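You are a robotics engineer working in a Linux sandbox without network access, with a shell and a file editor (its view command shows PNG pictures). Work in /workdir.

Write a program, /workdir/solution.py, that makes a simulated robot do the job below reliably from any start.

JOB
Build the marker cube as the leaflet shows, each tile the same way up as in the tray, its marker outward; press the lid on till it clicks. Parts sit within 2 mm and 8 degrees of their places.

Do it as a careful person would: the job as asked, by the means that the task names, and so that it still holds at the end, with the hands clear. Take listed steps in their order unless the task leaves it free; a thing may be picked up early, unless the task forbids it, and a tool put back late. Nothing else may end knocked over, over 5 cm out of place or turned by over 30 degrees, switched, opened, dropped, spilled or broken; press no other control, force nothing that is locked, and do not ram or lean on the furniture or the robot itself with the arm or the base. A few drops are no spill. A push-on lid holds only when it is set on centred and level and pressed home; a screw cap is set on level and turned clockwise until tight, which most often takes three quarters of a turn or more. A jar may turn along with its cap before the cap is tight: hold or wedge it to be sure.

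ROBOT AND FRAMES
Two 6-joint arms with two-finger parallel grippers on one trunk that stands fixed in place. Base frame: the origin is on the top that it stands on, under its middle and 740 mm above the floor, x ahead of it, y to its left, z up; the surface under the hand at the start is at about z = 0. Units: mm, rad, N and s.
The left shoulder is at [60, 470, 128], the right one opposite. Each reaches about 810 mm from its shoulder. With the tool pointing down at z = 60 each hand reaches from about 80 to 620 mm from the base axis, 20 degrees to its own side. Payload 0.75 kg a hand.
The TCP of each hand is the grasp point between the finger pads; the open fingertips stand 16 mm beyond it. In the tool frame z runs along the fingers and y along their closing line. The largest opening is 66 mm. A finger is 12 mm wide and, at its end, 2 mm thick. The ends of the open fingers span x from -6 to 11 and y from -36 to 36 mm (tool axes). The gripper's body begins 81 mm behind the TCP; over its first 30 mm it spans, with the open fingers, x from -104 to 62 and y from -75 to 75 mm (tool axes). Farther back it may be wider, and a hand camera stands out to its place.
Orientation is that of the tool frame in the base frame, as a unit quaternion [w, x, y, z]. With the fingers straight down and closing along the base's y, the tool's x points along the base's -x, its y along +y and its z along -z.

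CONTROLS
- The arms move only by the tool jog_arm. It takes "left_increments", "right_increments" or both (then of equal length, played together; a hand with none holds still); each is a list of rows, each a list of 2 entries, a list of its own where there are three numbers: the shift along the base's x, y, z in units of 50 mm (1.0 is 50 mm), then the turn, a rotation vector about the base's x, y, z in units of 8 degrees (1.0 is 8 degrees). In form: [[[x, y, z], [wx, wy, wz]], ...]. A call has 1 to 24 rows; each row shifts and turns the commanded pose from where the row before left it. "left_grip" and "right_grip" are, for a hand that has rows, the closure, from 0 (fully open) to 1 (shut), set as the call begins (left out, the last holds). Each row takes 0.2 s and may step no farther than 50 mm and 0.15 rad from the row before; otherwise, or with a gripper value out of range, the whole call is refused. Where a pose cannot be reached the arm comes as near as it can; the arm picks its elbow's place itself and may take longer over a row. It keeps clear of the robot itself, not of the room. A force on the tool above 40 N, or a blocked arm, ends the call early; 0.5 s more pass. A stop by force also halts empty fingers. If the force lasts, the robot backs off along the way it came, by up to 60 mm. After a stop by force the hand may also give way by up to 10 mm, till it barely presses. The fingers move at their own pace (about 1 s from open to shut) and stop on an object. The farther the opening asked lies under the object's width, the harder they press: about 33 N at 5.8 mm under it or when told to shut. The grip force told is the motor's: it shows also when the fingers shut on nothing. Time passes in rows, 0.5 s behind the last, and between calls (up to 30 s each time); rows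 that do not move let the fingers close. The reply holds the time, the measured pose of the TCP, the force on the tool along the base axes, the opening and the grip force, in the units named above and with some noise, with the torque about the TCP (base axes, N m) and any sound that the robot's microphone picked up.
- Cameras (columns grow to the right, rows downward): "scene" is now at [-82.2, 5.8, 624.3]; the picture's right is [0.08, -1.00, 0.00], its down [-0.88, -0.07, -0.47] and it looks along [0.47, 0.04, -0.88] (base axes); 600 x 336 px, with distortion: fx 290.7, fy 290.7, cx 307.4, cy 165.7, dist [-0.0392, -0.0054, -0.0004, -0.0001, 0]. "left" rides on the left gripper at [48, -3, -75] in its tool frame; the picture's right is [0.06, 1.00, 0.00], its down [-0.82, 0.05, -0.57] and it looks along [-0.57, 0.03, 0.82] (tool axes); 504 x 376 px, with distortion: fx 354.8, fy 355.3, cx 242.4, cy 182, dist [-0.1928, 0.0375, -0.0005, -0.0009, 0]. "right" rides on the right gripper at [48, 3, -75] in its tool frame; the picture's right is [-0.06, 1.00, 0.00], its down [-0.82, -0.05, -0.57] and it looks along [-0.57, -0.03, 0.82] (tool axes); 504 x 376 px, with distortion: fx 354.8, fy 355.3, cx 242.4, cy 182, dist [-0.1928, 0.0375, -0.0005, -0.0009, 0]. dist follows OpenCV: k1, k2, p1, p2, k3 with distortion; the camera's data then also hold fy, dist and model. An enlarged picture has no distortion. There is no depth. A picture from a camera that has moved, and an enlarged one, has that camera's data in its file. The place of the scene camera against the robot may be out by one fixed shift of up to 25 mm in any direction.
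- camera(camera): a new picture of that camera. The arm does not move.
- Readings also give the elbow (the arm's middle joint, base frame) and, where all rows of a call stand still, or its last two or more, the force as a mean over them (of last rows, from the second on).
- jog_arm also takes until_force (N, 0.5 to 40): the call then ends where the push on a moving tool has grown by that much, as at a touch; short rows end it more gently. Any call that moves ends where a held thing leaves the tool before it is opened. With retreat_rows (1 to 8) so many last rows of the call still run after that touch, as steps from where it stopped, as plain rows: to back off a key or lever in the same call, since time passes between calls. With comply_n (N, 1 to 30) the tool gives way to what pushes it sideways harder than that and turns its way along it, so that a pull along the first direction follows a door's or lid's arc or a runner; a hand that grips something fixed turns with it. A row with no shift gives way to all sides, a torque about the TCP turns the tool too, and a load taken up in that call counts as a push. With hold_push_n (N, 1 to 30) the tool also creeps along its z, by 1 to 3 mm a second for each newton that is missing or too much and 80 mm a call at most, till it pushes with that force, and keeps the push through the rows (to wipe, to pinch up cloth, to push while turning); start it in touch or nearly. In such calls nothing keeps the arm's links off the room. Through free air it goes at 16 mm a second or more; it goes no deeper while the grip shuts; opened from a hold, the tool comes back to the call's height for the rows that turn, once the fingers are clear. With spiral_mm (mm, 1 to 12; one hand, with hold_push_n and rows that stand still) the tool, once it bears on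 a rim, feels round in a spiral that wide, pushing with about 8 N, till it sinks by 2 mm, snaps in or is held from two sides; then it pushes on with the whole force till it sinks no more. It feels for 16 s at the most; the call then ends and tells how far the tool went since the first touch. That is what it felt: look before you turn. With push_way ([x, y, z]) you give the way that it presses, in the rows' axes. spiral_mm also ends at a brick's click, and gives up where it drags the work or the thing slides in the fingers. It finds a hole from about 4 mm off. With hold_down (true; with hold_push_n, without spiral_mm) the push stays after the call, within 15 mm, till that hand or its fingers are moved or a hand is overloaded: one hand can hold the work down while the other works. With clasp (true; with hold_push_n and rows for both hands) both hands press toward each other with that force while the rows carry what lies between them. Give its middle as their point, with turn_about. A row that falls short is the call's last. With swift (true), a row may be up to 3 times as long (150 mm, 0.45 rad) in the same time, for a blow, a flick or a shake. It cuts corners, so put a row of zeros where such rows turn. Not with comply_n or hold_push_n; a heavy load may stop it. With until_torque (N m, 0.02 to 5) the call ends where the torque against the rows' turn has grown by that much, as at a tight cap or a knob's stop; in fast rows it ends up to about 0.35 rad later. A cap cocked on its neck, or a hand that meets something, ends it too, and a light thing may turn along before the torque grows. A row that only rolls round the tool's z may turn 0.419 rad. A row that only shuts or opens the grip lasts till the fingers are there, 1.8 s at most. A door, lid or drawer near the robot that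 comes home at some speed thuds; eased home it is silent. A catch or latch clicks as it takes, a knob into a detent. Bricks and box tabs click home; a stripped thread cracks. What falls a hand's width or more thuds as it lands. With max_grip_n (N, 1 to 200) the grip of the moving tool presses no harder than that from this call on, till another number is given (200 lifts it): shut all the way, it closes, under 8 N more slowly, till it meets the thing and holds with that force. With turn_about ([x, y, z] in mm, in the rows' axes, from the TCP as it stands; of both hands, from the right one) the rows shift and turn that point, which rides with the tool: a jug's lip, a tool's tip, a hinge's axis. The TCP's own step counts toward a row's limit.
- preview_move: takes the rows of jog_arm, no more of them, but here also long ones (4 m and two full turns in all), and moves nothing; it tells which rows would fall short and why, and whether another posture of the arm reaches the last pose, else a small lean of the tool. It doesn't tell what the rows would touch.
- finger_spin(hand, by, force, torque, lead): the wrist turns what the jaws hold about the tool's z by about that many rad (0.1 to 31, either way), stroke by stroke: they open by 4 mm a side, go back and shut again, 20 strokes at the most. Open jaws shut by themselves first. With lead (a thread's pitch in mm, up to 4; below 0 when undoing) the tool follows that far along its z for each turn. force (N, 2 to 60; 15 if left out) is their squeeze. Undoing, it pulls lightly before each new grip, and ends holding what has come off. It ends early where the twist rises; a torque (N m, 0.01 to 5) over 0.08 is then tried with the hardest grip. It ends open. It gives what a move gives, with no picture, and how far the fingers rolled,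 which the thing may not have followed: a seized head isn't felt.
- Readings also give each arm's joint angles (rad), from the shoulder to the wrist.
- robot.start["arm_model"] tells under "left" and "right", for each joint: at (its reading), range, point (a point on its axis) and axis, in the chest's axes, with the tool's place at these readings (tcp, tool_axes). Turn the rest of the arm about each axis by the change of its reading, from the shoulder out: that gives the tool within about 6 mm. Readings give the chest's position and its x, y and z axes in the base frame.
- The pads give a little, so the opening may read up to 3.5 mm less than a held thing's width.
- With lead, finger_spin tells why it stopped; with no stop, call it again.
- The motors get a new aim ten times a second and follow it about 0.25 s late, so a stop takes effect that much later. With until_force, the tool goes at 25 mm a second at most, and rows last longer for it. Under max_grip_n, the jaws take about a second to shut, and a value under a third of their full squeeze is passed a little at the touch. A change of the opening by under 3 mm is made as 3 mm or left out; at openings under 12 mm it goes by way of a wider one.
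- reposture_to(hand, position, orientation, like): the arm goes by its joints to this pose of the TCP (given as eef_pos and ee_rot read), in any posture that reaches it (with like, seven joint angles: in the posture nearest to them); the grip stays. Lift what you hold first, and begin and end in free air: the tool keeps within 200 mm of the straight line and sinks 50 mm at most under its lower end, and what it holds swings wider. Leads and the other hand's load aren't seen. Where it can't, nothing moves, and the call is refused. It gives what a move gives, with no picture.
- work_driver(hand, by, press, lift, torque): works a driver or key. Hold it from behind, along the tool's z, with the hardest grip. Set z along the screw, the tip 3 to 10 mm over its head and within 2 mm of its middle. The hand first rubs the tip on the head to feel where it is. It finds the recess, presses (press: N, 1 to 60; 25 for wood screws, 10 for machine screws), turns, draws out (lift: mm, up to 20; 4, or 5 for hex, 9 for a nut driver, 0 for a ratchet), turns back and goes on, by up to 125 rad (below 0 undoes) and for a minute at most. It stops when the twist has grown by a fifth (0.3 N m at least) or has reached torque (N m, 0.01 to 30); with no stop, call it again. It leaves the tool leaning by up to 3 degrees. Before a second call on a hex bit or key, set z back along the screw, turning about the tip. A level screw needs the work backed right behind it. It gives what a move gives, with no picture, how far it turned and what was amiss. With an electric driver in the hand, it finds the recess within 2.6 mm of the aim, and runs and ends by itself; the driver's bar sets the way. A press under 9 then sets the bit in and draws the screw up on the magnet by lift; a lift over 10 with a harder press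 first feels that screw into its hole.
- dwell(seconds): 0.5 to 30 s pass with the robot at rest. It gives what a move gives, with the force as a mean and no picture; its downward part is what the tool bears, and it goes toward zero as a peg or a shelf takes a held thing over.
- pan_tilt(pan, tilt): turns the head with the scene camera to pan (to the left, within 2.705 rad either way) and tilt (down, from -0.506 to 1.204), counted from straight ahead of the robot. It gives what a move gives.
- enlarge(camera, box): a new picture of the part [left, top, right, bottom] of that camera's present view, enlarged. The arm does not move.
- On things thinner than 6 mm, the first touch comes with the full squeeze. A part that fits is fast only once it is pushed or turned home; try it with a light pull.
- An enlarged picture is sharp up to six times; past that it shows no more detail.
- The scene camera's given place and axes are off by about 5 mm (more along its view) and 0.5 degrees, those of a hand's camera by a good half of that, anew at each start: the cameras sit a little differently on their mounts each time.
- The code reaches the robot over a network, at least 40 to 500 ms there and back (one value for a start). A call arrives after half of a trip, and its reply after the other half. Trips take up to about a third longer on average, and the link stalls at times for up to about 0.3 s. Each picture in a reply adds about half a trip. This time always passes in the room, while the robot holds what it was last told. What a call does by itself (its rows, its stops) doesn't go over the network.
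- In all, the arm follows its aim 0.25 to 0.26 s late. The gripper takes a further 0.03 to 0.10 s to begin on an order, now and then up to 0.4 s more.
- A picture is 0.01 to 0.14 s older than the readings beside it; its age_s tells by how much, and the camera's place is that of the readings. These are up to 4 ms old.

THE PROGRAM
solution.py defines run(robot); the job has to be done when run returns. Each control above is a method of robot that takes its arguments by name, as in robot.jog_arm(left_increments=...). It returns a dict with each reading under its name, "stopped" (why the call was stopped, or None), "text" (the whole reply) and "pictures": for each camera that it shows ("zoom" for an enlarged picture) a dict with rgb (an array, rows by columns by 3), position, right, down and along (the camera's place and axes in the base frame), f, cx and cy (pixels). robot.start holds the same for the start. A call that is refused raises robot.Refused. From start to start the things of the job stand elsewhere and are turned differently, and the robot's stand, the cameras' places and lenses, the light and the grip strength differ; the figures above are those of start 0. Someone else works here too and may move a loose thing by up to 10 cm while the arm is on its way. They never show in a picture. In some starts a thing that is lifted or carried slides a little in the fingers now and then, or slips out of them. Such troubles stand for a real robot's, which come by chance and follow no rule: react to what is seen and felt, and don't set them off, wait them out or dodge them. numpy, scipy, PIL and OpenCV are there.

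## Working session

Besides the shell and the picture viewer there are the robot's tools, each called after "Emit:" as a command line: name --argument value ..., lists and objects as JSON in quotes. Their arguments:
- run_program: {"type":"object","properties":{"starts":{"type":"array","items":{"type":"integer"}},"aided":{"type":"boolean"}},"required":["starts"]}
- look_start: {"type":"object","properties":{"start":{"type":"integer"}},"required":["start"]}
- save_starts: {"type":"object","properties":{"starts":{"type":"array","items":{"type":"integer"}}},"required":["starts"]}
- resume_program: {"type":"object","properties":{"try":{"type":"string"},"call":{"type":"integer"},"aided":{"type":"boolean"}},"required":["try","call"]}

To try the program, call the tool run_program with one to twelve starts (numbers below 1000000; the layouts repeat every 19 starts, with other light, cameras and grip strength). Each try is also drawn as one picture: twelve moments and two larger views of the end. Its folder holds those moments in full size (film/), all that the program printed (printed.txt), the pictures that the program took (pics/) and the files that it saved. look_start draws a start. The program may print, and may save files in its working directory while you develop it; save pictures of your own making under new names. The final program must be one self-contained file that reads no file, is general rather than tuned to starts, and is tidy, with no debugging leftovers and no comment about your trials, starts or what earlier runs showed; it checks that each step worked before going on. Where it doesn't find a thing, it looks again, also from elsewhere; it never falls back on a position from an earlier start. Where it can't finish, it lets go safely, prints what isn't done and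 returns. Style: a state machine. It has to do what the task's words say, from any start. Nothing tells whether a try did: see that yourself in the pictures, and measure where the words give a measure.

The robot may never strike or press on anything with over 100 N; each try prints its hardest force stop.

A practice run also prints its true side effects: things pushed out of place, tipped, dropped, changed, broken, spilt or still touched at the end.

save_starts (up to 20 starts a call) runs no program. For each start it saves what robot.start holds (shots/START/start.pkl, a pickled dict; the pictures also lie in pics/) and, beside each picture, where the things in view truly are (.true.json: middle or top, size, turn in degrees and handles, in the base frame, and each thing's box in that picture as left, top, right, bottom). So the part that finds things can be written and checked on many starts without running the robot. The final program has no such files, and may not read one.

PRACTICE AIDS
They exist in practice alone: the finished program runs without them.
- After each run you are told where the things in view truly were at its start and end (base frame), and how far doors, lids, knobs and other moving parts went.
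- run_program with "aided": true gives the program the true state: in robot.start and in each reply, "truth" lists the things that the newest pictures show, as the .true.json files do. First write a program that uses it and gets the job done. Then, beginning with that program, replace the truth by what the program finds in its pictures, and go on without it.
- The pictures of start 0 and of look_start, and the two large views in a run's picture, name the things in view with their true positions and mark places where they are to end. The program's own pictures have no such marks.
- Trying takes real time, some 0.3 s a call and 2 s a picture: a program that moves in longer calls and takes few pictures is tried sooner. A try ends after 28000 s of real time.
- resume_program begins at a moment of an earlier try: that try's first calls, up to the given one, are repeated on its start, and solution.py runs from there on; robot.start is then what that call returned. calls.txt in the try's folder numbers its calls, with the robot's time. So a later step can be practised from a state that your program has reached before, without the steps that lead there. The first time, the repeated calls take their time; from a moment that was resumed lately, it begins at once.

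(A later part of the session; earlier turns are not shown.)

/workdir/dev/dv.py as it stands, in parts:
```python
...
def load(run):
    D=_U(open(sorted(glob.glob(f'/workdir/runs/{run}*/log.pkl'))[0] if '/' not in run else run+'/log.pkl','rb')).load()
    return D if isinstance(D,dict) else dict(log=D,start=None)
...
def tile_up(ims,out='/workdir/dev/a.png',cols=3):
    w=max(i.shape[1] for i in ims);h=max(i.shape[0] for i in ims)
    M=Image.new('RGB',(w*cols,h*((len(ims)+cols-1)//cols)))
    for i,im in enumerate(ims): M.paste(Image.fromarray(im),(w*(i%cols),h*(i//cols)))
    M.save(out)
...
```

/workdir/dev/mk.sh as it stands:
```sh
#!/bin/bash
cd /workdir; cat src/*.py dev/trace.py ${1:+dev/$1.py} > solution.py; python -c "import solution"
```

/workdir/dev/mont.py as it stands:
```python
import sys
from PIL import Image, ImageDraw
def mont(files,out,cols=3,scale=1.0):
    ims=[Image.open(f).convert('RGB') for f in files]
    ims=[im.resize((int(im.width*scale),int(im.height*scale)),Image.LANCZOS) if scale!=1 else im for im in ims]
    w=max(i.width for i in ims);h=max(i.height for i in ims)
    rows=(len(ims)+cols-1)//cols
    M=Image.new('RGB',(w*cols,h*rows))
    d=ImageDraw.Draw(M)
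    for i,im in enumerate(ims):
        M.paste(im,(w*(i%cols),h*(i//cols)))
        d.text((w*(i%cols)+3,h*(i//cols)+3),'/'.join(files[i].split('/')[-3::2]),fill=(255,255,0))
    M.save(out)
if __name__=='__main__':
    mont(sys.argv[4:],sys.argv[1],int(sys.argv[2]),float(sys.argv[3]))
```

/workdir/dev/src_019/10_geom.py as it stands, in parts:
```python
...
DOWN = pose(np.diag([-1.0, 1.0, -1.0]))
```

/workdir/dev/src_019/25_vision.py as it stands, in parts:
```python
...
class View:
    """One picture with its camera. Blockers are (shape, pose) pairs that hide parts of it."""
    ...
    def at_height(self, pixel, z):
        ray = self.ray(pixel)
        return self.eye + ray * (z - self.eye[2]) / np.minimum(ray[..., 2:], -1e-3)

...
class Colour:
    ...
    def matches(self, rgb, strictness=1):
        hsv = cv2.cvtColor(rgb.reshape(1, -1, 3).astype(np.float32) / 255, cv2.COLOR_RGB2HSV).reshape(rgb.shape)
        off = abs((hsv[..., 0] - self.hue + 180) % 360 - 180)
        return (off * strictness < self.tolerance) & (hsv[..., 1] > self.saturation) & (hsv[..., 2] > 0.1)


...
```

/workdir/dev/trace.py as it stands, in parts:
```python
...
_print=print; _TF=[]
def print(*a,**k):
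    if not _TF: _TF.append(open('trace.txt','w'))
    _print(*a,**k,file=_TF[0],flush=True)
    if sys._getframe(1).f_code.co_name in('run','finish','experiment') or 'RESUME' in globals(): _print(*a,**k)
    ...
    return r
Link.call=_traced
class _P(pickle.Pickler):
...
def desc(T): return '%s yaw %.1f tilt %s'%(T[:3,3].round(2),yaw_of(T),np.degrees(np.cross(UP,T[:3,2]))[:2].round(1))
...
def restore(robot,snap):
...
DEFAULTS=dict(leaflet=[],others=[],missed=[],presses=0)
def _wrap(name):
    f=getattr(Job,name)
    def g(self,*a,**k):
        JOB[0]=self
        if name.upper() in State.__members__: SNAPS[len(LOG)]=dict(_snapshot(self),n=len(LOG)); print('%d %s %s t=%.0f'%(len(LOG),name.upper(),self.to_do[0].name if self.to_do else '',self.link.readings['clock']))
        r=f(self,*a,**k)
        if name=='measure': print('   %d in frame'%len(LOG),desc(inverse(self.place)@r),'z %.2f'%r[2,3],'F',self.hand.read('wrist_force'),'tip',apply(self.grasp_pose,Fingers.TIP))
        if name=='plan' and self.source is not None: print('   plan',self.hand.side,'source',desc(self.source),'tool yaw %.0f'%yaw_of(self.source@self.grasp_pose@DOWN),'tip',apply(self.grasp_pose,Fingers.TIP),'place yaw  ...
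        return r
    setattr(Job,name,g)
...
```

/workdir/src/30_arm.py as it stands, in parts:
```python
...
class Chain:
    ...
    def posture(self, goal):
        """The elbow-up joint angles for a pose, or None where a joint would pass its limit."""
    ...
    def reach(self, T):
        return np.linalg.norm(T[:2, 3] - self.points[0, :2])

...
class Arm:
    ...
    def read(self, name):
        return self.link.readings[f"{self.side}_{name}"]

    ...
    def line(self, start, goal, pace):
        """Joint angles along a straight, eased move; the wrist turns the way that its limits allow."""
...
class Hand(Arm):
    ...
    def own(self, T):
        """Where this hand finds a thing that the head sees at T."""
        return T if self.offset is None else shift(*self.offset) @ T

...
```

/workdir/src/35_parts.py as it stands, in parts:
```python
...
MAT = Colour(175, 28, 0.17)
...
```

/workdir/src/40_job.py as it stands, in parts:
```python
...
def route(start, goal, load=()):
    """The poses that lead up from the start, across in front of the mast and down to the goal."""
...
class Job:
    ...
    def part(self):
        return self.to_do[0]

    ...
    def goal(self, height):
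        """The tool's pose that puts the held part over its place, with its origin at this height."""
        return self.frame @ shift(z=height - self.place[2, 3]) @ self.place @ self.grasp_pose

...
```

View /workdir/dev/a.png

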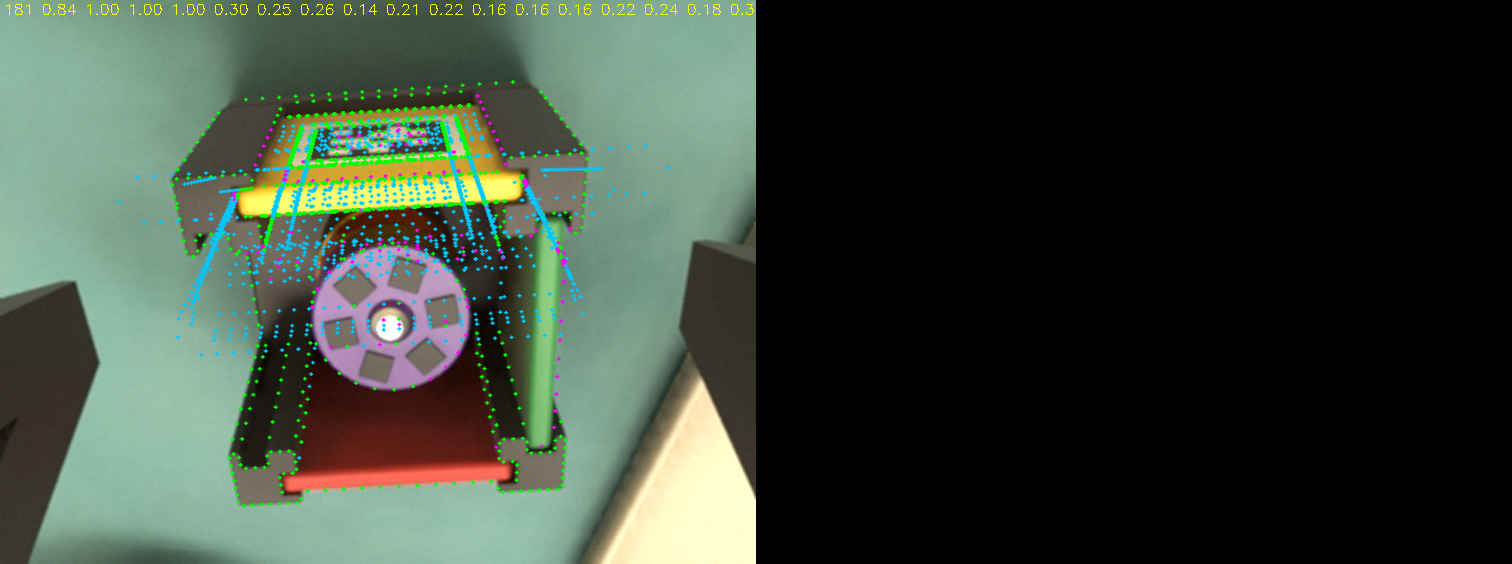

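```bash
cd /workdir/dev; cat > t20.py <<'E'
from dv import *
D=load('/workdir/runs/022_start39')
for n in (186,202,203,204,205,206,207,209,210):
    L=D['log'][n-1]; r=L['last']
    print(n,L['name'],r['left_eef_pos'],r['left_joint angles'],r['left_elbow'],r['left_wrist_force'])
print(D['log'][202]['reply']['text'])
print(D['start']['arm_model']['left']['range'])
E
python t20.py; grep -l "leant" ../runs/*/trace.txt ../runs/*/printed.txt; ls ../runs/022_start39 ../runs/022_start39/film
```

```text
186 reposture_to [197.5, 302.3, 232.5] [0.874, -0.48, 0.0, 2.016, 0.009, 1.592, 0.88] [5.0, 536.1, 422.2] [0.3, 0.1, 0.5]
202 preview_move [197.4, 302.5, 232.7] [0.878, -0.48, 0.0, 2.016, 0.007, 1.593, 0.88] [5.0, 536.1, 422.2] [1.1, 0.7, -1.4]
203 jog_arm [190.6, 319.3, 227.9] [0.857, -0.525, 0.0, 2.061, 0.0, 1.613, -0.531] [-5.0, 545.0, 417.2] [10.0, -13.0, 4.1]
204 camera [190.6, 319.3, 227.9] [0.857, -0.525, 0.0, 2.061, 0.0, 1.613, -0.531] [-5.0, 545.0, 417.2] [10.0, -13.0, 4.1]
205 preview_move [190.6, 319.3, 227.9] [0.857, -0.525, 0.0, 2.061, 0.0, 1.613, -0.531] [-5.0, 545.0, 417.2] [10.0, -13.0, 4.1]
206 jog_arm [159.3, 149.7, 230.8] [1.265, -0.084, 0.0, 1.66, 0.009, 1.562, 1.267] [70.0, 436.8, 432.0] [-2.8, 11.4, -7.1]
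207 camera [159.3, 149.7, 230.8] [1.265, -0.084, 0.0, 1.66, 0.009, 1.562, 1.267] [70.0, 436.8, 432.0] [-2.8, 11.4, -7.1]
209 jog_arm [199.1, 299.7, 230.3] [0.88, -0.466, 0.0, 2.012, 0.007, 1.588, 0.887] [8.1, 533.0, 423.1] [5.8, -9.4, 4.1]
210 reposture_to [199.3, 300.2, 230.2] [0.878, -0.466, 0.0, 2.012, 0.007, 1.588, 0.883] [8.1, 533.0, 423.1] [4.7, -8.2, 1.5]
clock: 343.6
left_eef_pos: [190.6, 319.3, 227.9]
left_ee_rot: [-0.004, 0.639, 0.769, 0.0]
left_wrist_force: [10.0, -13.0, 4.1]
left_moment: [-0.27, -0.18, 0.07]
left_gripper_width: 65.9
left_gripper_force: 0.1
left_joint angles: [0.857, -0.525, 0.0, 2.061, 0.0, 1.613, -0.531]
left_elbow: [-5.0, 545.0, 417.2]
right_eef_pos: [206.1, -310.4, 230.3]
right_ee_rot: [0.018, -0.007, 1.0, -0.02]
right_wrist_force: [4.2, 4.9, -0.1]
right_moment: [0.12, -0.02, 0.01]
right_gripper_width: 65.9
right_gripper_force: 0.0
right_joint angles: [0.878, -0.468, 0.0, 2.014, -0.052, 1.602, 0.862]
right_elbow: [7.1, -532.9, 423.0]
left joints allow a turn about the tool's z of: [2.443, -3.491]
the left upper arm leant on something, up to 13 N
chest position: [-0.1, -0.0, 127.9]
chest axes: [[1.0, 0.0, -0.0001], [0.0, 1.0, 0.0001], [0.0001, -0.0001, 1.0]]
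head pan, tilt: [0.002, 1.1]
[[-3.05433, 3.05433], [-1.81514, 1.22173], [0.0, 0.0], [0.03491, 3.10669], [-3.05433, 3.05433], [-1.8326, 2.19911], [-3.05433, 3.05433]]
../runs/022_start39/trace.txt
../runs/022_start39:
calls.txt
film
film.png
log.pkl
pics
printed.txt
solution.py
trace.txt

../runs/022_start39/film:
00_0s.png
01_33s.png
02_86s.png
03_129s.png
04_208s.png
05_296s.png
06_399s.png
07_470s.png
08_533s.png
09_545s.png
10_633s.png
11_729s.png
```

View /workdir/runs/022_start39/film.png

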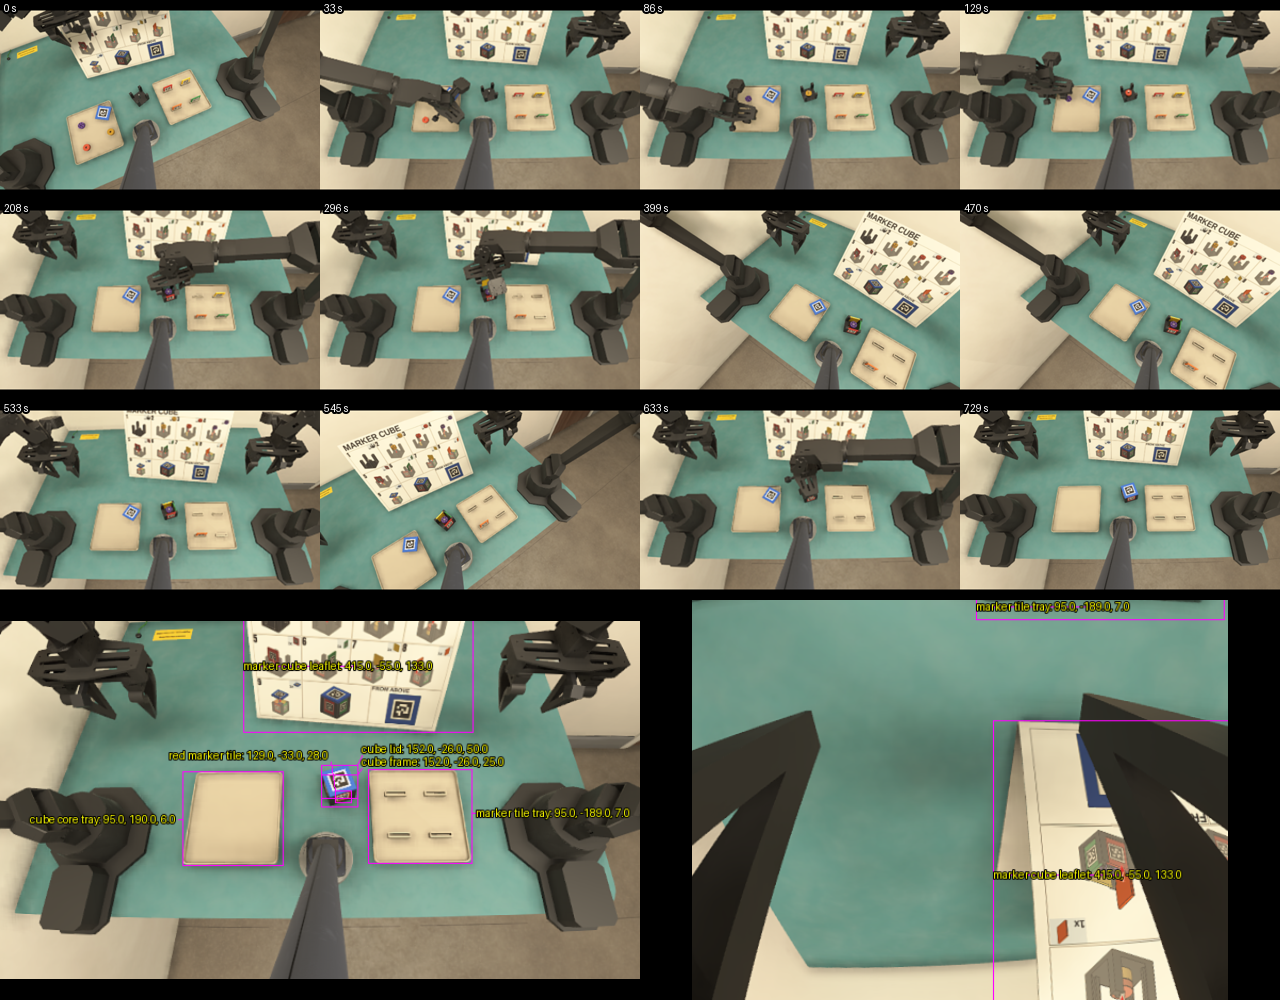

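```bash
cd /workdir/dev; cat > t21.py <<'E'
from dv import *
for d in sorted(glob.glob('/workdir/runs/022_*'))+sorted(glob.glob('/workdir/runs/021_*')):
    D=load(d); out=[]
    for s in('left','right'):
        rows=np.array([[*L['last'][s+'_elbow'],*L['last'][s+'_eef_pos'],L['last'][s+'_joint angles'][1]] for L in D['log']])
        park=np.linalg.norm(abs(rows[:,3:6])-[200,300,230],axis=1)<40
        r=rows[~park]; i=abs(r[:,1]).argmax(); j=r[:,0].argmin()
        out.append('%s maxy %s minx %.0f'%(s,r[i].round(1),r[j,0]))
    print(d[-7:],*out)
E
python t21.py; python - <<'E'
import json
for s in range(19):
    t=json.load(open(f'/workdir/shots/{s}/pics/000_scene.true.json'))['things']
    print(s,[(a['name'],a.get('middle',a.get('top')),a.get('size'),a.get('turn')) for a in t if 'leaflet' in a['name'] or not any(k in a['name'] for k in('tile','cube','ballast','damper','sensor'))])
E
python mont.py a.png 4 0.7 ../shots/{0..18}/pics/000_scene.png
```

```text
start37 left maxy [ 59.  487.1 433.1  83.  247.4  80.8  -0.3] minx 59 right maxy [  55.  -509.   431.1   96.9 -241.4  101.9   -0.3] minx 43
start38 left maxy [ 59.  480.1 433.9  81.4 236.7  78.9  -0.2] minx 59 right maxy [  54.9 -510.9  431.    82.5 -233.7  106.8   -0.3] minx 52
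start39 left maxy [ 63.  492.1 433.   25.7 238.2  82.4  -0.3] minx 57 right maxy [  64.2 -505.   431.9   40.3 -237.7  104.7   -0.3] minx 53
start40 left maxy [ 58.9 489.  433.   70.4 229.5  78.5  -0.3] minx 59 right maxy [  55.9 -506.1  432.    90.9 -239.6  106.7   -0.3] minx 55
start41 left maxy [ 60.1 476.1 434.2  75.4 224.7  76.9  -0.2] minx 60 right maxy [  53.9 -513.   431.1   86.7 -240.8  108.    -0.3] minx 54
start42 left maxy [ 73.  390.9 423.  123.  142.9  77.1   0.1] minx 56 right maxy [  52.8 -498.1  432.1  118.5 -232.2  104.9   -0.3] minx 53
start43 left maxy [ 50.9 546.9 423.9  75.1 286.4  77.8  -0.4] minx 39 right maxy [   8.1 -532.   422.9  190.  -298.7  269.3   -0.5] minx 8
start44 left maxy [ 58.  493.8 433.   74.8 240.7  85.9  -0.3] minx 58 right maxy [  48.  -535.   426.7   84.  -250.3  112.7   -0.4] minx 48
start45 left maxy [ 60.1 483.1 434.   81.2 230.5  79.5  -0.2] minx 58 right maxy [  50.  -514.9  430.   102.8 -254.4  109.9   -0.3] minx 50
start46 left maxy [ 60.2 483.9 434.   67.7 229.4  79.1  -0.2] minx 60 right maxy [  51.9 -526.1  429.1   85.6 -246.4  109.2   -0.4] minx 32
start47 left maxy [ 61.  528.8 427.9  84.6 280.9  76.4  -0.4] minx 47 right maxy [  59.  -470.9  434.   184.7 -205.   193.3   -0.2] minx 59
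start48 left maxy [ 58.  502.9 431.8  77.2 247.2  77.8  -0.3] minx 58 right maxy [  49.9 -512.   430.9  108.8 -249.2  106.8   -0.3] minx 50
start25 left maxy [ 56.8 499.8 431.9  78.5 240.2  87.1  -0.3] minx 57 right maxy [  50.1 -527.9  428.1   82.  -246.   114.9   -0.4] minx 50
start26 left maxy [ 59.9 476.2 434.2  81.  228.2  79.8  -0.2] minx 57 right maxy [  50.  -520.1  430.   100.2 -254.7  110.6   -0.4] minx 50
start27 left maxy [ 59.9 482.1 434.1  70.7 225.5  79.1  -0.2] minx 60 right maxy [  53.9 -519.   430.    83.3 -241.4  109.3   -0.4] minx 33
start28 left maxy [ 63.2 530.  428.1  80.2 283.2  78.   -0.4] minx 42 right maxy [  59.1 -472.   434.   182.2 -204.3  190.5   -0.2] minx 59
start29 left maxy [ 57.9 494.  433.   81.3 241.3  78.2  -0.3] minx 58 right maxy [  50.9 -509.   431.   109.5 -244.5  107.2   -0.3] minx 51
start30 left maxy [ 57.8 494.1 433.   77.2 246.8  80.5  -0.3] minx 57 right maxy [  53.2 -506.   432.   106.3 -242.8  103.9   -0.3] minx 53
start31 left maxy [ 58.9 487.  433.   84.7 244.2  80.9  -0.3] minx 59 right maxy [  53.1 -522.   429.    82.6 -241.7  109.1   -0.4] minx 52
start32 left maxy [ 59.9 480.9 433.8  75.9 225.2  78.   -0.2] minx 60 right maxy [  56.  -504.1  431.8   85.6 -226.2  108.5   -0.3] minx 56
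start33 left maxy [ 61.  479.8 434.   44.4 223.3  81.8  -0.2] minx 59 right maxy [  62.9 -504.8  431.9   42.6 -230.5  102.    -0.3] minx 50
start34 left maxy [ 59.8 475.9 434.1  80.1 233.7  78.5  -0.2] minx 57 right maxy [  56.2 -504.   431.9   95.4 -229.3  108.7   -0.3] minx 56
start35 left maxy [ 60.1 480.1 433.8  75.1 221.6  79.1  -0.2] minx 60 right maxy [  29.8 -512.9  428.8  205.7 -262.5  215.5   -0.4] minx 30
start36 left maxy [ 60.  477.  433.9  77.3 228.3  77.2  -0.2] minx 58 right maxy [  55.2 -512.9  430.8   85.  -239.2  104.3   -0.3] minx 54
0 [('marker cube leaflet', None, [420.0, 193.0, 265.0], None)]
1 [('marker cube leaflet', None, [420.0, 193.0, 265.0], None)]
2 [('marker cube leaflet', None, [420.0, 193.0, 265.0], None)]
3 [('marker cube leaflet', None, [420.0, 193.0, 265.0], None)]
4 [('marker cube leaflet', None, [420.0, 193.0, 265.0], None)]
5 [('marker cube leaflet', None, [420.0, 193.0, 265.0], None)]
6 [('marker cube leaflet', None, [420.0, 193.0, 265.0], None)]
7 [('marker cube leaflet', None, [420.0, 193.0, 265.0], None)]
8 [('marker cube leaflet', None, [420.0, 193.0, 265.0], None)]
9 [('marker cube leaflet', None, [420.0, 193.0, 265.0], None)]
10 [('marker cube leaflet', None, [420.0, 193.0, 265.0], None)]
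11 [('marker cube leaflet', None, [420.0, 193.0, 265.0], None)]
12 [('marker cube leaflet', None, [420.0, 193.0, 265.0], None)]
13 [('marker cube leaflet', None, [420.0, 193.0, 265.0], None)]
14 [('marker cube leaflet', None, [420.0, 193.0, 265.0], None)]
15 [('marker cube leaflet', None, [420.0, 193.0, 265.0], None)]
16 [('marker cube leaflet', None, [420.0, 193.0, 265.0], None)]
17 [('marker cube leaflet', None, [420.0, 193.0, 265.0], None)]
18 [('marker cube leaflet', None, [420.0, 193.0, 265.0], None)]
```

View /workdir/dev/a.png

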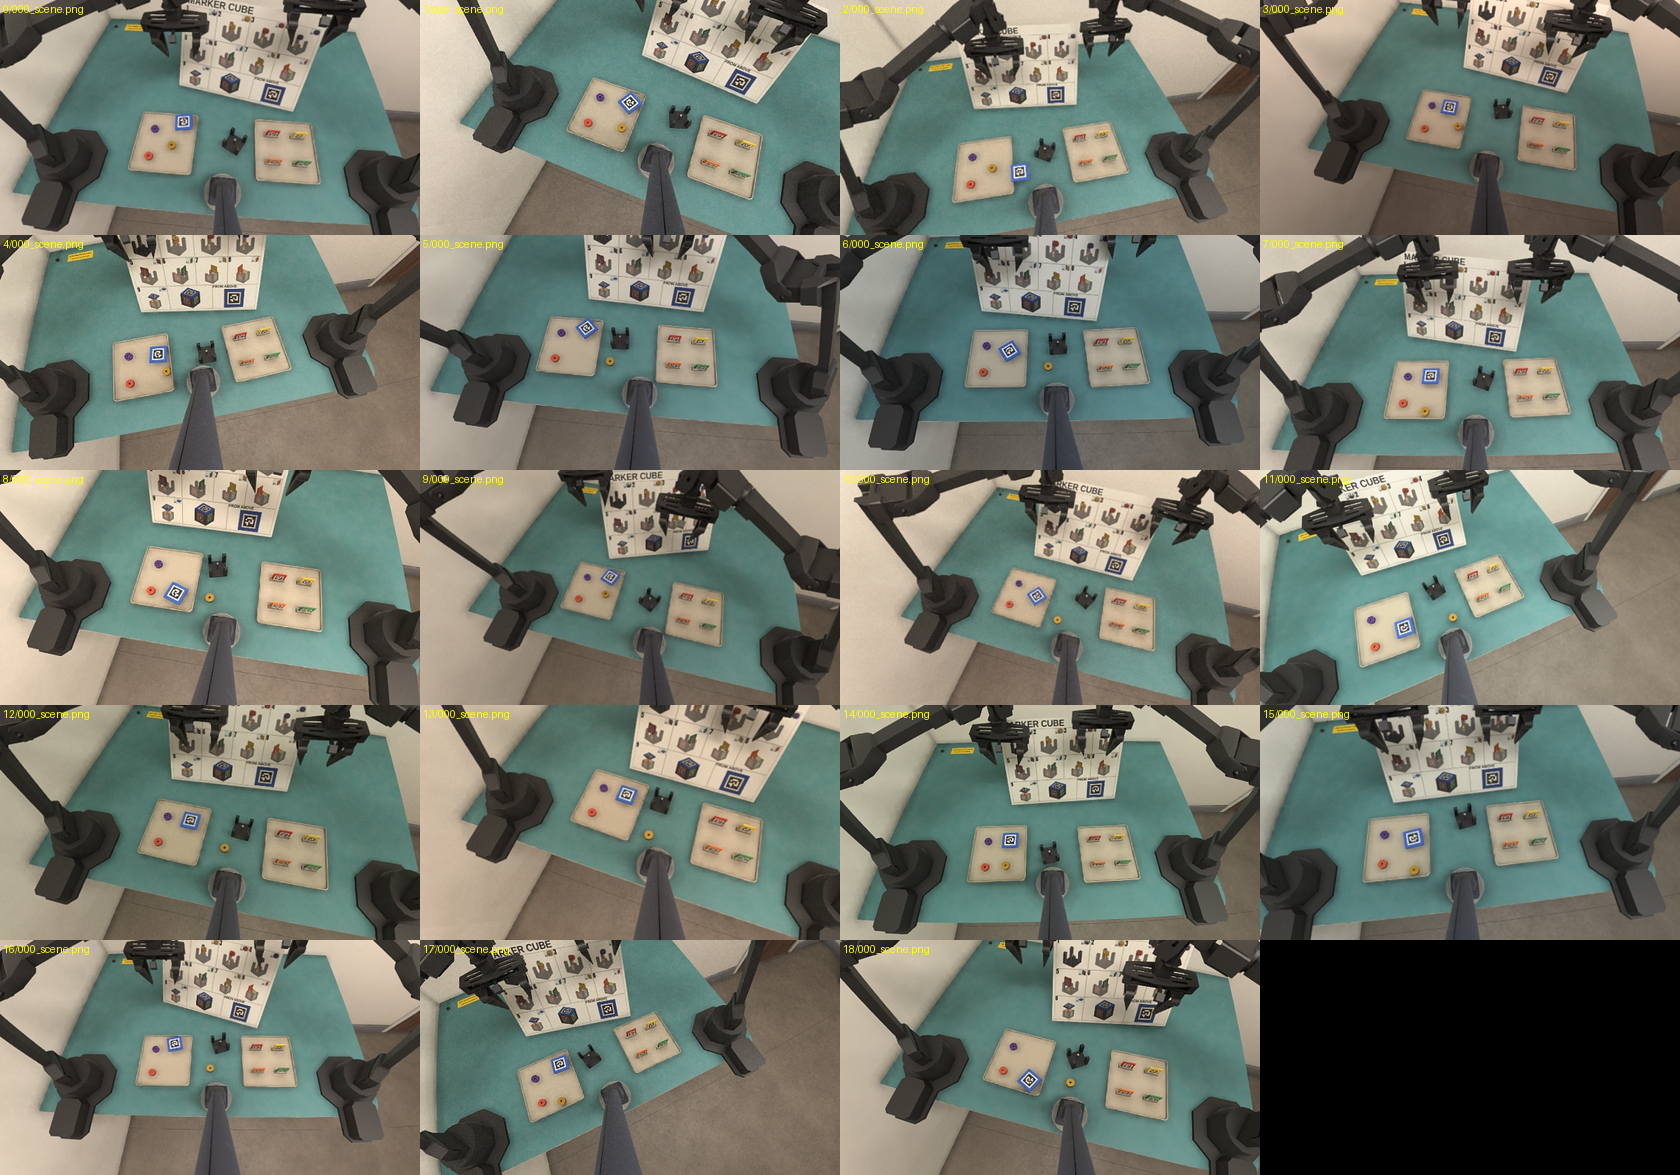

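```bash
cd /workdir/dev; cat > t22.py <<'E'
from dv import *
for s in range(19):
    S=pickle.load(open(f'/workdir/shots/{s}/start.pkl','rb')); v=View(S['pictures']['scene'])
    m=cv2.morphologyEx(MAT.matches(v.rgb).astype(np.uint8),cv2.MORPH_OPEN,np.ones((3,3),np.uint8))
    r,c=np.nonzero(m); P=v.at_height(np.c_[c,r].astype(float),0)
    out=[]
    for x in (-100,-50,200,300,400,500,600):
        k=abs(P[:,0]-x)<15
        out.append(int(np.percentile(P[k,1],99.5)) if k.sum()>20 else None)
    t=json.load(open(f'/workdir/shots/{s}/pics/000_scene.true.json'))['things']
    L=[a for a in t if 'leaflet' in a['name']][0]
    print(s,out,'xmin',int(np.percentile(P[:,0],0.2)),'ymin',int(np.percentile(P[:,1],0.2)),{k:v for k,v in L.items() if k not in('name','box','size')},S['left_eef_pos'],S['right_eef_pos'])
E
python t22.py
```

```text
0 [None, 620, 603, 595, 590, 583, 577] xmin -57 ymin -582 {'centre': [425.0, -43.0, 133.0], 'yaw': -102.0, 'tilt': 0, 'foot_top_z': [0.0, 265.0]} [325.1, 141.0, 221.0] [311.7, -168.7, 293.3]
1 [639, 638, 622, 613, 610, 604, 393] xmin -101 ymin -558 {'centre': [415.0, -56.0, 133.0], 'yaw': -96.0, 'tilt': 0, 'foot_top_z': [0.0, 265.0]} [330.0, 130.2, 221.4] [325.0, -140.6, 221.4]
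2 [None, 369, 634, 626, 621, 615, 608] xmin -59 ymin -586 {'centre': [468.0, 23.0, 133.0], 'yaw': -96.0, 'tilt': 0, 'foot_top_z': [0.0, 265.0]} [347.0, 71.7, 220.3] [395.1, -243.8, 220.8]
3 [None, 630, 617, 607, 605, 599, 595] xmin -58 ymin -592 {'centre': [454.0, -63.0, 133.0], 'yaw': -96.0, 'tilt': 0, 'foot_top_z': [0.0, 265.0]} [374.5, 186.8, 220.7] [319.8, -152.3, 221.5]
4 [636, 633, 613, 607, 601, 592, 585] xmin -107 ymin -568 {'centre': [360.0, -42.0, 133.0], 'yaw': -99.0, 'tilt': 0, 'foot_top_z': [0.0, 265.0]} [338.7, 105.6, 220.1] [301.5, -185.9, 272.5]
5 [None, 683, 668, 659, 655, 648, 642] xmin -56 ymin -526 {'centre': [420.0, 1.0, 133.0], 'yaw': -92.0, 'tilt': 0, 'foot_top_z': [0.0, 265.0]} [318.3, 271.9, 294.2] [352.0, -41.2, 219.4]
6 [None, 617, 602, 594, 590, 583, 577] xmin -59 ymin -578 {'centre': [399.0, 50.0, 133.0], 'yaw': -97.0, 'tilt': 0, 'foot_top_z': [0.0, 265.0]} [324.3, 142.1, 220.6] [369.5, -194.9, 221.1]
7 [None, 625, 612, 605, 600, 594, 588] xmin -50 ymin -592 {'centre': [416.0, 40.0, 133.0], 'yaw': -100.0, 'tilt': 0, 'foot_top_z': [0.0, 265.0]} [336.4, 111.3, 220.3] [316.8, -158.5, 242.4]
8 [None, 637, 623, 614, 611, 604, 593] xmin -55 ymin -576 {'centre': [443.0, 88.0, 133.0], 'yaw': -90.0, 'tilt': 0, 'foot_top_z': [0.0, 265.0]} [318.5, 155.8, 276.8] [283.6, -61.3, 272.2]
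9 [None, 676, 662, 652, 647, 641, 634] xmin -57 ymin -541 {'centre': [454.0, 64.0, 133.0], 'yaw': -70.0, 'tilt': 0, 'foot_top_z': [0.0, 265.0]} [357.8, 272.6, 221.5] [289.6, -14.6, 219.7]
10 [None, 634, 618, 609, 607, 601, 595] xmin -60 ymin -570 {'centre': [427.0, 7.0, 133.0], 'yaw': -92.0, 'tilt': 0, 'foot_top_z': [0.0, 265.0]} [322.6, 147.0, 221.7] [361.4, -210.6, 221.6]
11 [None, 328, 612, 604, 601, 595, 590] xmin -49 ymin -578 {'centre': [463.0, 28.0, 133.0], 'yaw': -93.0, 'tilt': 0, 'foot_top_z': [0.0, 265.0]} [323.7, 143.7, 220.8] [319.4, -153.4, 221.1]
12 [None, 625, 615, 605, 603, 598, 593] xmin -45 ymin -594 {'centre': [451.0, 59.0, 133.0], 'yaw': -87.0, 'tilt': 0, 'foot_top_z': [0.0, 265.0]} [324.3, 142.9, 220.9] [314.7, -162.5, 221.1]
13 [None, 629, 613, 603, 600, 589, 315] xmin -46 ymin -542 {'centre': [395.0, -31.0, 133.0], 'yaw': -89.0, 'tilt': 0, 'foot_top_z': [0.0, 265.0]} [321.3, 150.7, 265.9] [341.3, -94.0, 220.4]
14 [639, 637, 620, 612, 607, 601, 593] xmin -104 ymin -566 {'centre': [418.0, -47.0, 133.0], 'yaw': -87.0, 'tilt': 0, 'foot_top_z': [0.0, 265.0]} [329.9, 129.6, 221.0] [331.9, -123.5, 252.5]
15 [None, 575, 615, 605, 599, 591, 583] xmin -56 ymin -559 {'centre': [403.0, 5.0, 133.0], 'yaw': -88.0, 'tilt': 0, 'foot_top_z': [0.0, 265.0]} [271.9, 101.7, 282.3] [329.7, -129.4, 221.1]
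16 [None, 624, 616, 606, 602, 596, 590] xmin -44 ymin -591 {'centre': [442.0, 5.0, 133.0], 'yaw': -108.0, 'tilt': 0, 'foot_top_z': [0.0, 265.0]} [317.7, 157.0, 221.8] [322.5, -147.8, 277.8]
17 [None, 415, 608, 601, 595, 589, 585] xmin -51 ymin -590 {'centre': [416.0, -3.0, 133.0], 'yaw': -104.0, 'tilt': 0, 'foot_top_z': [0.0, 265.0]} [329.8, 129.0, 220.5] [329.1, -131.1, 264.9]
18 [None, 638, 624, 614, 611, 604, 598] xmin -53 ymin -585 {'centre': [453.0, -55.0, 133.0], 'yaw': -79.0, 'tilt': 0, 'foot_top_z': [0.0, 265.0]} [365.6, 204.5, 221.1] [267.8, -111.7, 221.4]
```

```bash
cd /workdir/dev; cat > t23.py <<'E'
from dv import *
for d in sorted(glob.glob('/workdir/runs/02[12]_*')):
    D=load(d)
    rows=np.array([[*L['last']['left_elbow'],*L['last']['left_eef_pos'],*L['last']['left_joint angles'][:2]] for L in D['log']])
    i=rows[:,1].argmax(); print(d[-7:],int(d[-2:])%19,rows[i],[L['reply']['text'].split('\n')[-4] for L in D['log'] if 'leant' in L['reply'].get('text','')][:1])
E
python t23.py; cat ../runs/022_start39/printed.txt
```

```text
start25 6 [  6.   536.   421.9  188.3  294.6  232.4    0.88  -0.48] []
start26 7 [  4.9  536.3  421.9  207.1  314.1  232.8    0.88  -0.48] []
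start27 8 [  6.1  535.1  421.9  203.2  298.2  231.7    0.87  -0.47] []
start28 9 [  5.9  536.9  421.9  214.7  323.8  234.5    0.89  -0.48] []
start29 10 [ -8.   548.1  415.9  190.7  320.7  230.5    0.85  -0.54] []
start30 11 [  4.9  536.   421.9  195.3  301.3  232.2    0.88  -0.48] []
start31 12 [  5.   536.   421.9  197.5  311.1  232.6    0.88  -0.48] []
start32 13 [  5.   536.   421.9  201.5  299.3  231.9    0.88  -0.48] []
start33 14 [  6.1  536.   422.2  198.9  299.5  232.2    0.88  -0.48] []
start34 15 [  5.9  536.   422.   204.9  314.4  232.4    0.88  -0.48] []
start35 16 [  5.1  536.   422.   203.5  298.5  232.7    0.88  -0.48] []
start36 17 [  5.   536.9  421.1  206.3  309.1  232.7    0.88  -0.48] []
start37 18 [  5.7  535.9  422.   197.8  313.8  232.2    0.88  -0.48] []
start38 0 [  6.   535.9  422.   195.4  309.   232.1    0.88  -0.48] []
start39 1 [ -4.   545.1  418.3  190.6  318.5  228.5    0.86  -0.53] ['the left upper arm leant on something, up to 13 N']
start40 2 [  6.9  535.   421.9  201.9  297.9  231.9    0.88  -0.47] []
start41 3 [  6.2  536.1  422.   207.7  308.1  232.5    0.88  -0.48] []
start42 4 [  5.7  536.   422.   199.8  308.6  232.1    0.88  -0.48] []
start43 5 [ 50.9  546.9  423.9   75.1  286.4   77.8    1.46  -0.45] []
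start44 6 [  6.   535.9  422.   189.8  296.   233.     0.88  -0.48] []
start45 7 [  6.   535.9  421.9  206.5  314.2  233.     0.88  -0.48] []
start46 8 [  5.1  536.   421.8  202.   298.3  232.4    0.88  -0.48] []
start47 9 [  5.1  537.   421.9  214.5  324.2  233.8    0.88  -0.48] []
start48 10 [  5.   536.1  422.   198.   302.   232.1    0.88  -0.48] []
inspect: the yellow tile sits askew
inspect: the yellow tile is not at its place
inspect: the yellow tile is not at its place
inspect: the yellow tile is not at its place
the cube is built
```

```bash
cd /workdir/dev; cat > t24.py <<'E'
from dv import *
import types
exec(open('trace.py').read().split('def _wrap')[0].replace("Link.call=_traced",""))
D=load('/workdir/runs/022_start43'); snap=D['snaps'][191]
job=restore(types.SimpleNamespace(start={}),snap); h=job.hand
job.frame=h.own(job.overview); goal=job.goal(job.part.ENTRY+18)
q=h.joints; _print(q,h.misreading)
for T in route(h.tool,goal,job.load()):
    _print(desc(T@DOWN),h.chain.posture(T),h.chain.reach(T))
    leg=h.line(q,T,35)
    if leg is None: _print('fail'); break
    q=leg[-1]
_print(h.chain.limits)
for z in range(60,200,10): 
    T=goal.copy(); T[2,3]=z; _print(z,h.chain.posture(T))
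E
python t24.py
```

```text
[ 1.43  0.19  1.92 -0.    1.04  1.44] [ 0.    0.    0.   -0.05 -0.01  0.04]
[ 111.96 -102.9   109.19] yaw -0.4 tilt [-0.6 -0.2] [ 1.43  0.12  1.83 -0.    1.2   1.44] 370.8556296418279
[ 150.   -102.9   109.19] yaw -0.4 tilt [-0.6 -0.2] [ 1.33  0.14  1.8  -0.01  1.21  1.34] 378.0666033213073
[183.19  98.03 111.35] yaw -87.3 tilt [-0.1  0.4] None 581.334254953602
fail
[[-3.05  3.05]
 [-1.82  1.22]
 [ 0.03  3.11]
 [-3.05  3.05]
 [-1.83  2.2 ]
 [-3.05  3.05]]
60 [1.36 0.98 0.55 0.01 1.62 2.88]
70 [1.36 0.98 0.5  0.01 1.66 2.88]
80 [1.36 1.   0.44 0.01 1.7  2.88]
90 [1.36 1.02 0.36 0.01 1.76 2.88]
100 None
110 None
120 None
130 None
140 None
150 None
160 None
170 None
180 None
190 None
```

View /workdir/runs/022_start42/film.png

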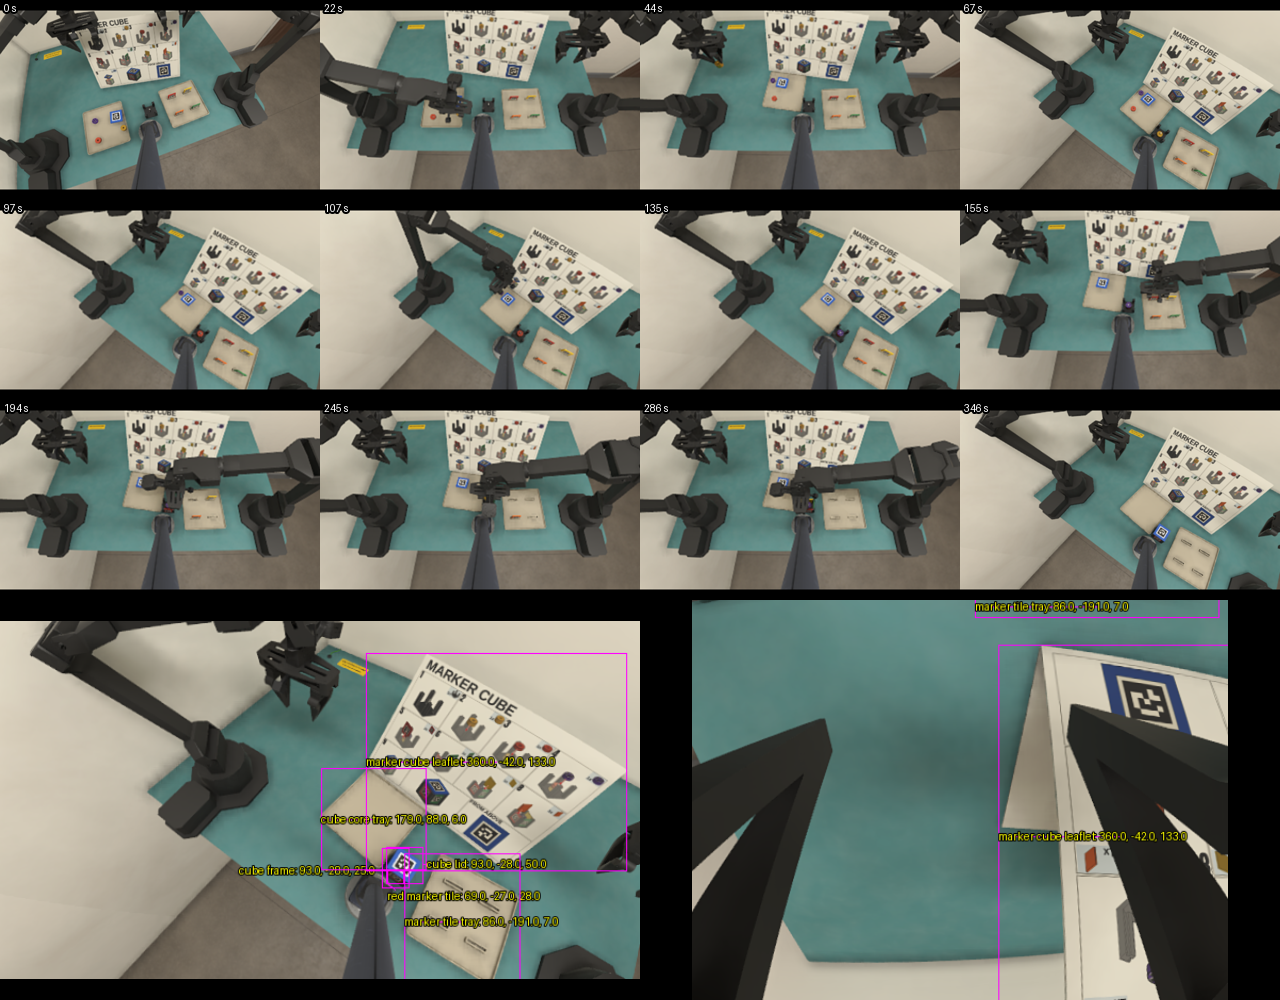

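```bash
cd /workdir; grep -v preview_move runs/022_start42/trace.txt | head -50; grep -h "plan " runs/022_start42/trace.txt
```

```text
0 PREPARE brass ballast t=0
4 SURVEY brass ballast t=8
      7 best_frame [0.73] [101.5 -20.4   5.5] yaw -1.1 tilt [ 0.4 -0.3]
      8 recognise [0.86] [ 66.72 118.     3.21] yaw 5.6 tilt [ 0.1 -0.2]
   plan left source [ 67.04 118.24   2.  ] yaw 5.6 tilt [ 0.1 -0.2] tool yaw -9 tip [0.  0.  2.5] place yaw -1
9 SIGHT_FRAME brass ballast t=10
      11 best_frame [0.83] [100.96 -23.44  -4.86] yaw -89.2 tilt [ 1.1 -1.5]
13 APPROACH brass ballast t=17
      15 recognise [0.89] [ 57.72 107.24  -0.37] yaw 5.6 tilt [-0.6 -1.8]
      17 approach Ring q 0.92 [ 57.61 107.86   0.43] yaw 5.6 tilt [-0.3 -0.9]
17 GRASP brass ballast t=24
   settle 0 left [-0.01 -1.07  0.87]
20 CARRY brass ballast t=32
carry: the frame is not where it was
22 RECOVER brass ballast t=38
23 SURVEY brass ballast t=40
      26 best_frame [0.7] [100.89 -21.65   5.06] yaw -1.9 tilt [ 0.3 -0.3]
   plan left source [ 57.61 107.86   0.43] yaw 5.6 tilt [-0.3 -0.9] tool yaw -9 tip [ 1.13 -1.87  2.54] place yaw -2
27 CARRY brass ballast t=45
      29 best_frame [0.86] [ 91.17 -31.25  -4.25] yaw -91.8 tilt [ 0.  -0.1]
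29 ENGAGE brass ballast t=50
   31 in frame [-0.2   0.12 39.21] yaw 0.0 tilt [ 0.3 -0.3] z 45.21 F [1.3, -21.7, -0.1] tip [ 2.69 -0.89 10.23]
   settle 1 left [-0.33 -0.95  4.73]
   34 in frame [ 0.04  0.34 30.18] yaw 0.1 tilt [ 1.1 -0.5] z 36.18 F [-0.4, 6.8, 1.6] tip [ 2.71 -0.89 10.24]
34 RELEASE brass ballast t=54
   36 in frame [ 0.19  0.04 19.89] yaw 0.1 tilt [0.1 0.1] z 25.89 F [2.1, -22.0, -2.5] tip [ 2.67 -0.88 10.27]
37 INSPECT brass ballast t=57
      39 INSPECTED q 0.95 colour 1.00 [-0.11  0.03 -0.53] yaw 0.0 tilt [1.2 0.9]
39 SURVEY rubber damper t=59
      42 best_frame [0.71] [100.66 -21.54   5.6 ] yaw 178.1 tilt [ 0.3 -0.3]
      43 recognise [] None
      47 recognise [0.96] [142.14 149.65   4.53] yaw -4.0 tilt [ 1.7 -1.4]
   plan left source [143.13 150.09   2.  ] yaw -4.0 tilt [ 1.7 -1.4] tool yaw -4 tip [0.  0.  2.5] place yaw -2
48 APPROACH rubber damper t=67
      50 recognise [0.94] [134.27 135.29  -0.14] yaw -4.0 tilt [ 0.3 -2. ]
      52 approach Ring q 0.96 [133.94 135.36   1.09] yaw -4.0 tilt [ 0.1 -1.6]
52 GRASP rubber damper t=72
   settle 0 left [ 0.63 -1.06  1.04]
55 CARRY rubber damper t=77
      57 best_frame [0.88] [ 91.18 -31.18  -4.27] yaw -91.8 tilt [ 0.1 -0.2]
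57 ENGAGE rubber damper t=81
   59 in frame [ 0.19  0.84 23.09] yaw 0.1 tilt [-0.2 -2.3] z 43.09 F [-1.1, -2.5, 5.9] tip [-0.91 -0.17  5.05]
   settle 1 left [0.11 0.24 1.68]
   62 in frame [ 1.25  0.4  17.28] yaw -0.1 tilt [-0.3 -1.6] z 37.28 F [-1.2, 3.9, 3.0] tip [-1.25 -0.2   5.78]
62 RELEASE rubber damper t=86
   64 in frame [-0.4   0.02 11.62] yaw -0.0 tilt [0.4 4.3] z 31.62 F [-1.0, 11.3, 6.5] tip [ 0.58 -0.07  2.23]
65 INSPECT rubber damper t=90
      67 INSPECTED q 0.89 colour 1.00 [-0.01 -0.03  0.55] yaw 0.0 tilt [-0.1 -0.9]
67 SURVEY motion sensor t=92
      72 best_frame [0.75] [100.39 -21.07   5.74] yaw 87.6 tilt [ 0.3 -0.4]
   plan left source [ 67.04 118.24   2.  ] yaw 5.6 tilt [ 0.1 -0.2] tool yaw -9 tip [0.  0.  2.5] place yaw -1
   plan left source [ 57.61 107.86   0.43] yaw 5.6 tilt [-0.3 -0.9] tool yaw -9 tip [ 1.13 -1.87  2.54] place yaw -2
   plan left source [143.13 150.09   2.  ] yaw -4.0 tilt [ 1.7 -1.4] tool yaw -4 tip [0.  0.  2.5] place yaw -2
   plan left source [244.12 165.25   2.  ] yaw -4.0 tilt [ 0.6 -2. ] tool yaw 86 tip [0.  0.  2.5] place yaw -2
   plan right source [ 138.49 -142.66    4.  ] yaw -88.2 tilt [ 0.2 -0.3] tool yaw 2 tip [ 0.  0. 27.] place yaw -4
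   plan right source [  51.81 -233.2     4.03] yaw -88.9 tilt [-2.3 -1.8] tool yaw 1 tip [ 0.  0. 27.] place yaw 86
   plan right source [ 141.41 -227.8     4.  ] yaw -88.4 tilt [ 0.3 -0.2] tool yaw 2 tip [ 0.  0. 27.] place yaw 177
   plan right source [  47.35 -145.84    4.  ] yaw -88.5 tilt [ 0.4 -0.1] tool yaw -178 tip [ 0.  0. 27.] place yaw 87
   plan left source [227.97 114.63  10.  ] yaw -11.7 tilt [ 0.3 -0.9] tool yaw 78 tip [ -0. -13.  -2.] place yaw -3
```

```bash
cd /workdir/dev; ls ../runs/022_start42/pics | head -40; python - <<'E'
from dv import *
D=load('/workdir/runs/022_start42')
for n in range(13,30):
    L=D['log'][n-1]; r=L['last']
    print(n,L['name'],r['clock'],r['left_eef_pos'],r['left_wrist_force'],r['left_gripper_width'],r['left_gripper_force'],L['reply'].get('heard'))
ims=[]
for n in range(5,30):
    for k,p in D['log'][n-1]['reply'].get('pictures',{}).items():
        im=cv2.resize(p['rgb'],(504,int(504*p['rgb'].shape[0]/p['rgb'].shape[1]))); cv2.putText(im,str(n),(5,20),0,0.7,(255,255,0),2); ims.append(im)
tile_up(ims,cols=4)
t=json.load(open('/workdir/shots/4/pics/000_scene.true.json'))['things']
print([(a['name'],a['centre']) for a in t])
E
```

```text
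000_left.json
000_left.png
000_right.json
000_right.png
000_scene.json
000_scene.png
007_scene.json
007_scene.png
008_zoom.json
008_zoom.png
009_zoom.json
009_zoom.png
013_left.json
013_left.png
015_zoom.json
015_zoom.png
018_left.json
018_left.png
020_zoom.json
020_zoom.png
027_left.json
027_left.png
032_zoom.json
032_zoom.png
036_left.json
036_left.png
038_zoom.json
038_zoom.png
041_zoom.json
041_zoom.png
044_zoom.json
044_zoom.png
047_zoom.json
047_zoom.png
051_zoom.json
051_zoom.png
052_zoom.json
052_zoom.png
054_scene.json
054_scene.png
13 enlarge 17.4 [96.5, -26.2, 90.4] [0.4, -4.0, 6.6] 66.0 0.0 None
14 jog_arm 22.0 [49.5, 112.1, 77.3] [0.3, -0.7, 4.8] 39.9 0.1 None
15 camera 22.0 [49.5, 112.1, 77.3] [0.3, -0.7, 4.8] 39.9 0.1 None
16 jog_arm 23.5 [63.8, 110.0, 42.4] [-0.7, -3.3, 6.3] 39.9 0.1 None
17 enlarge 23.5 [63.8, 110.0, 42.4] [-0.7, -3.3, 6.3] 39.9 0.1 None
18 jog_arm 25.2 [65.1, 109.6, 20.4] [-1.1, -3.9, 5.9] 39.9 0.1 None
19 jog_arm 31.3 [65.1, 110.0, 19.5] [-1.0, 1.7, 5.5] 28.8 15.8 None
20 jog_arm 32.5 [65.2, 111.3, 29.5] [-1.4, 2.9, -12.2] 28.8 15.7 None
21 jog_arm 37.9 [102.7, -28.6, 72.2] [2.1, -9.7, 6.5] 27.9 15.9 None
22 camera 37.9 [102.7, -28.6, 72.2] [2.1, -9.7, 6.5] 27.9 15.9 None
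23 jog_arm 40.2 [102.8, -27.4, 79.8] [-0.7, 3.2, -8.9] 28.5 18.5 None
24 jog_arm 44.2 [201.0, 306.8, 231.5] [5.9, -9.4, 4.4] 24.6 15.0 None
25 reposture_to 45.0 [200.9, 307.0, 231.4] [4.5, -6.2, 1.5] 24.6 15.6 None
26 enlarge 45.0 [200.9, 307.0, 231.4] [4.5, -6.2, 1.5] 24.6 15.6 None
27 preview_move 45.0 [200.9, 307.0, 231.4] [4.5, -6.2, 1.5] 24.6 15.6 None
28 jog_arm 50.1 [100.5, -29.4, 71.8] [0.6, 0.6, 3.9] 24.6 15.6 None
29 camera 50.1 [100.5, -29.4, 71.8] [0.6, 0.6, 3.9] 24.6 15.6 None
[('cube frame', [95.0, -26.0, 25.0]), ('brass ballast', [59.0, 111.0, 11.0]), ('rubber damper', [43.0, 232.0, 9.0]), ('motion sensor', [135.0, 232.0, 9.0]), ('red marker tile', [130.0, -147.0, 26.0]), ('green marker tile', [42.0, -234.0, 26.0]), ('yellow marker tile', [132.0, -231.0, 26.0]), ('orange marker tile', [40.0, -150.0, 26.0]), ('cube lid', [122.0, 132.0, 11.0]), ('marker cube leaflet', [360.0, -42.0, 133.0]), ('cube core tray', [95.0, 190.0, 6.0]), ('marker tile tray', [86.0, -190.0, 7.0])]
```

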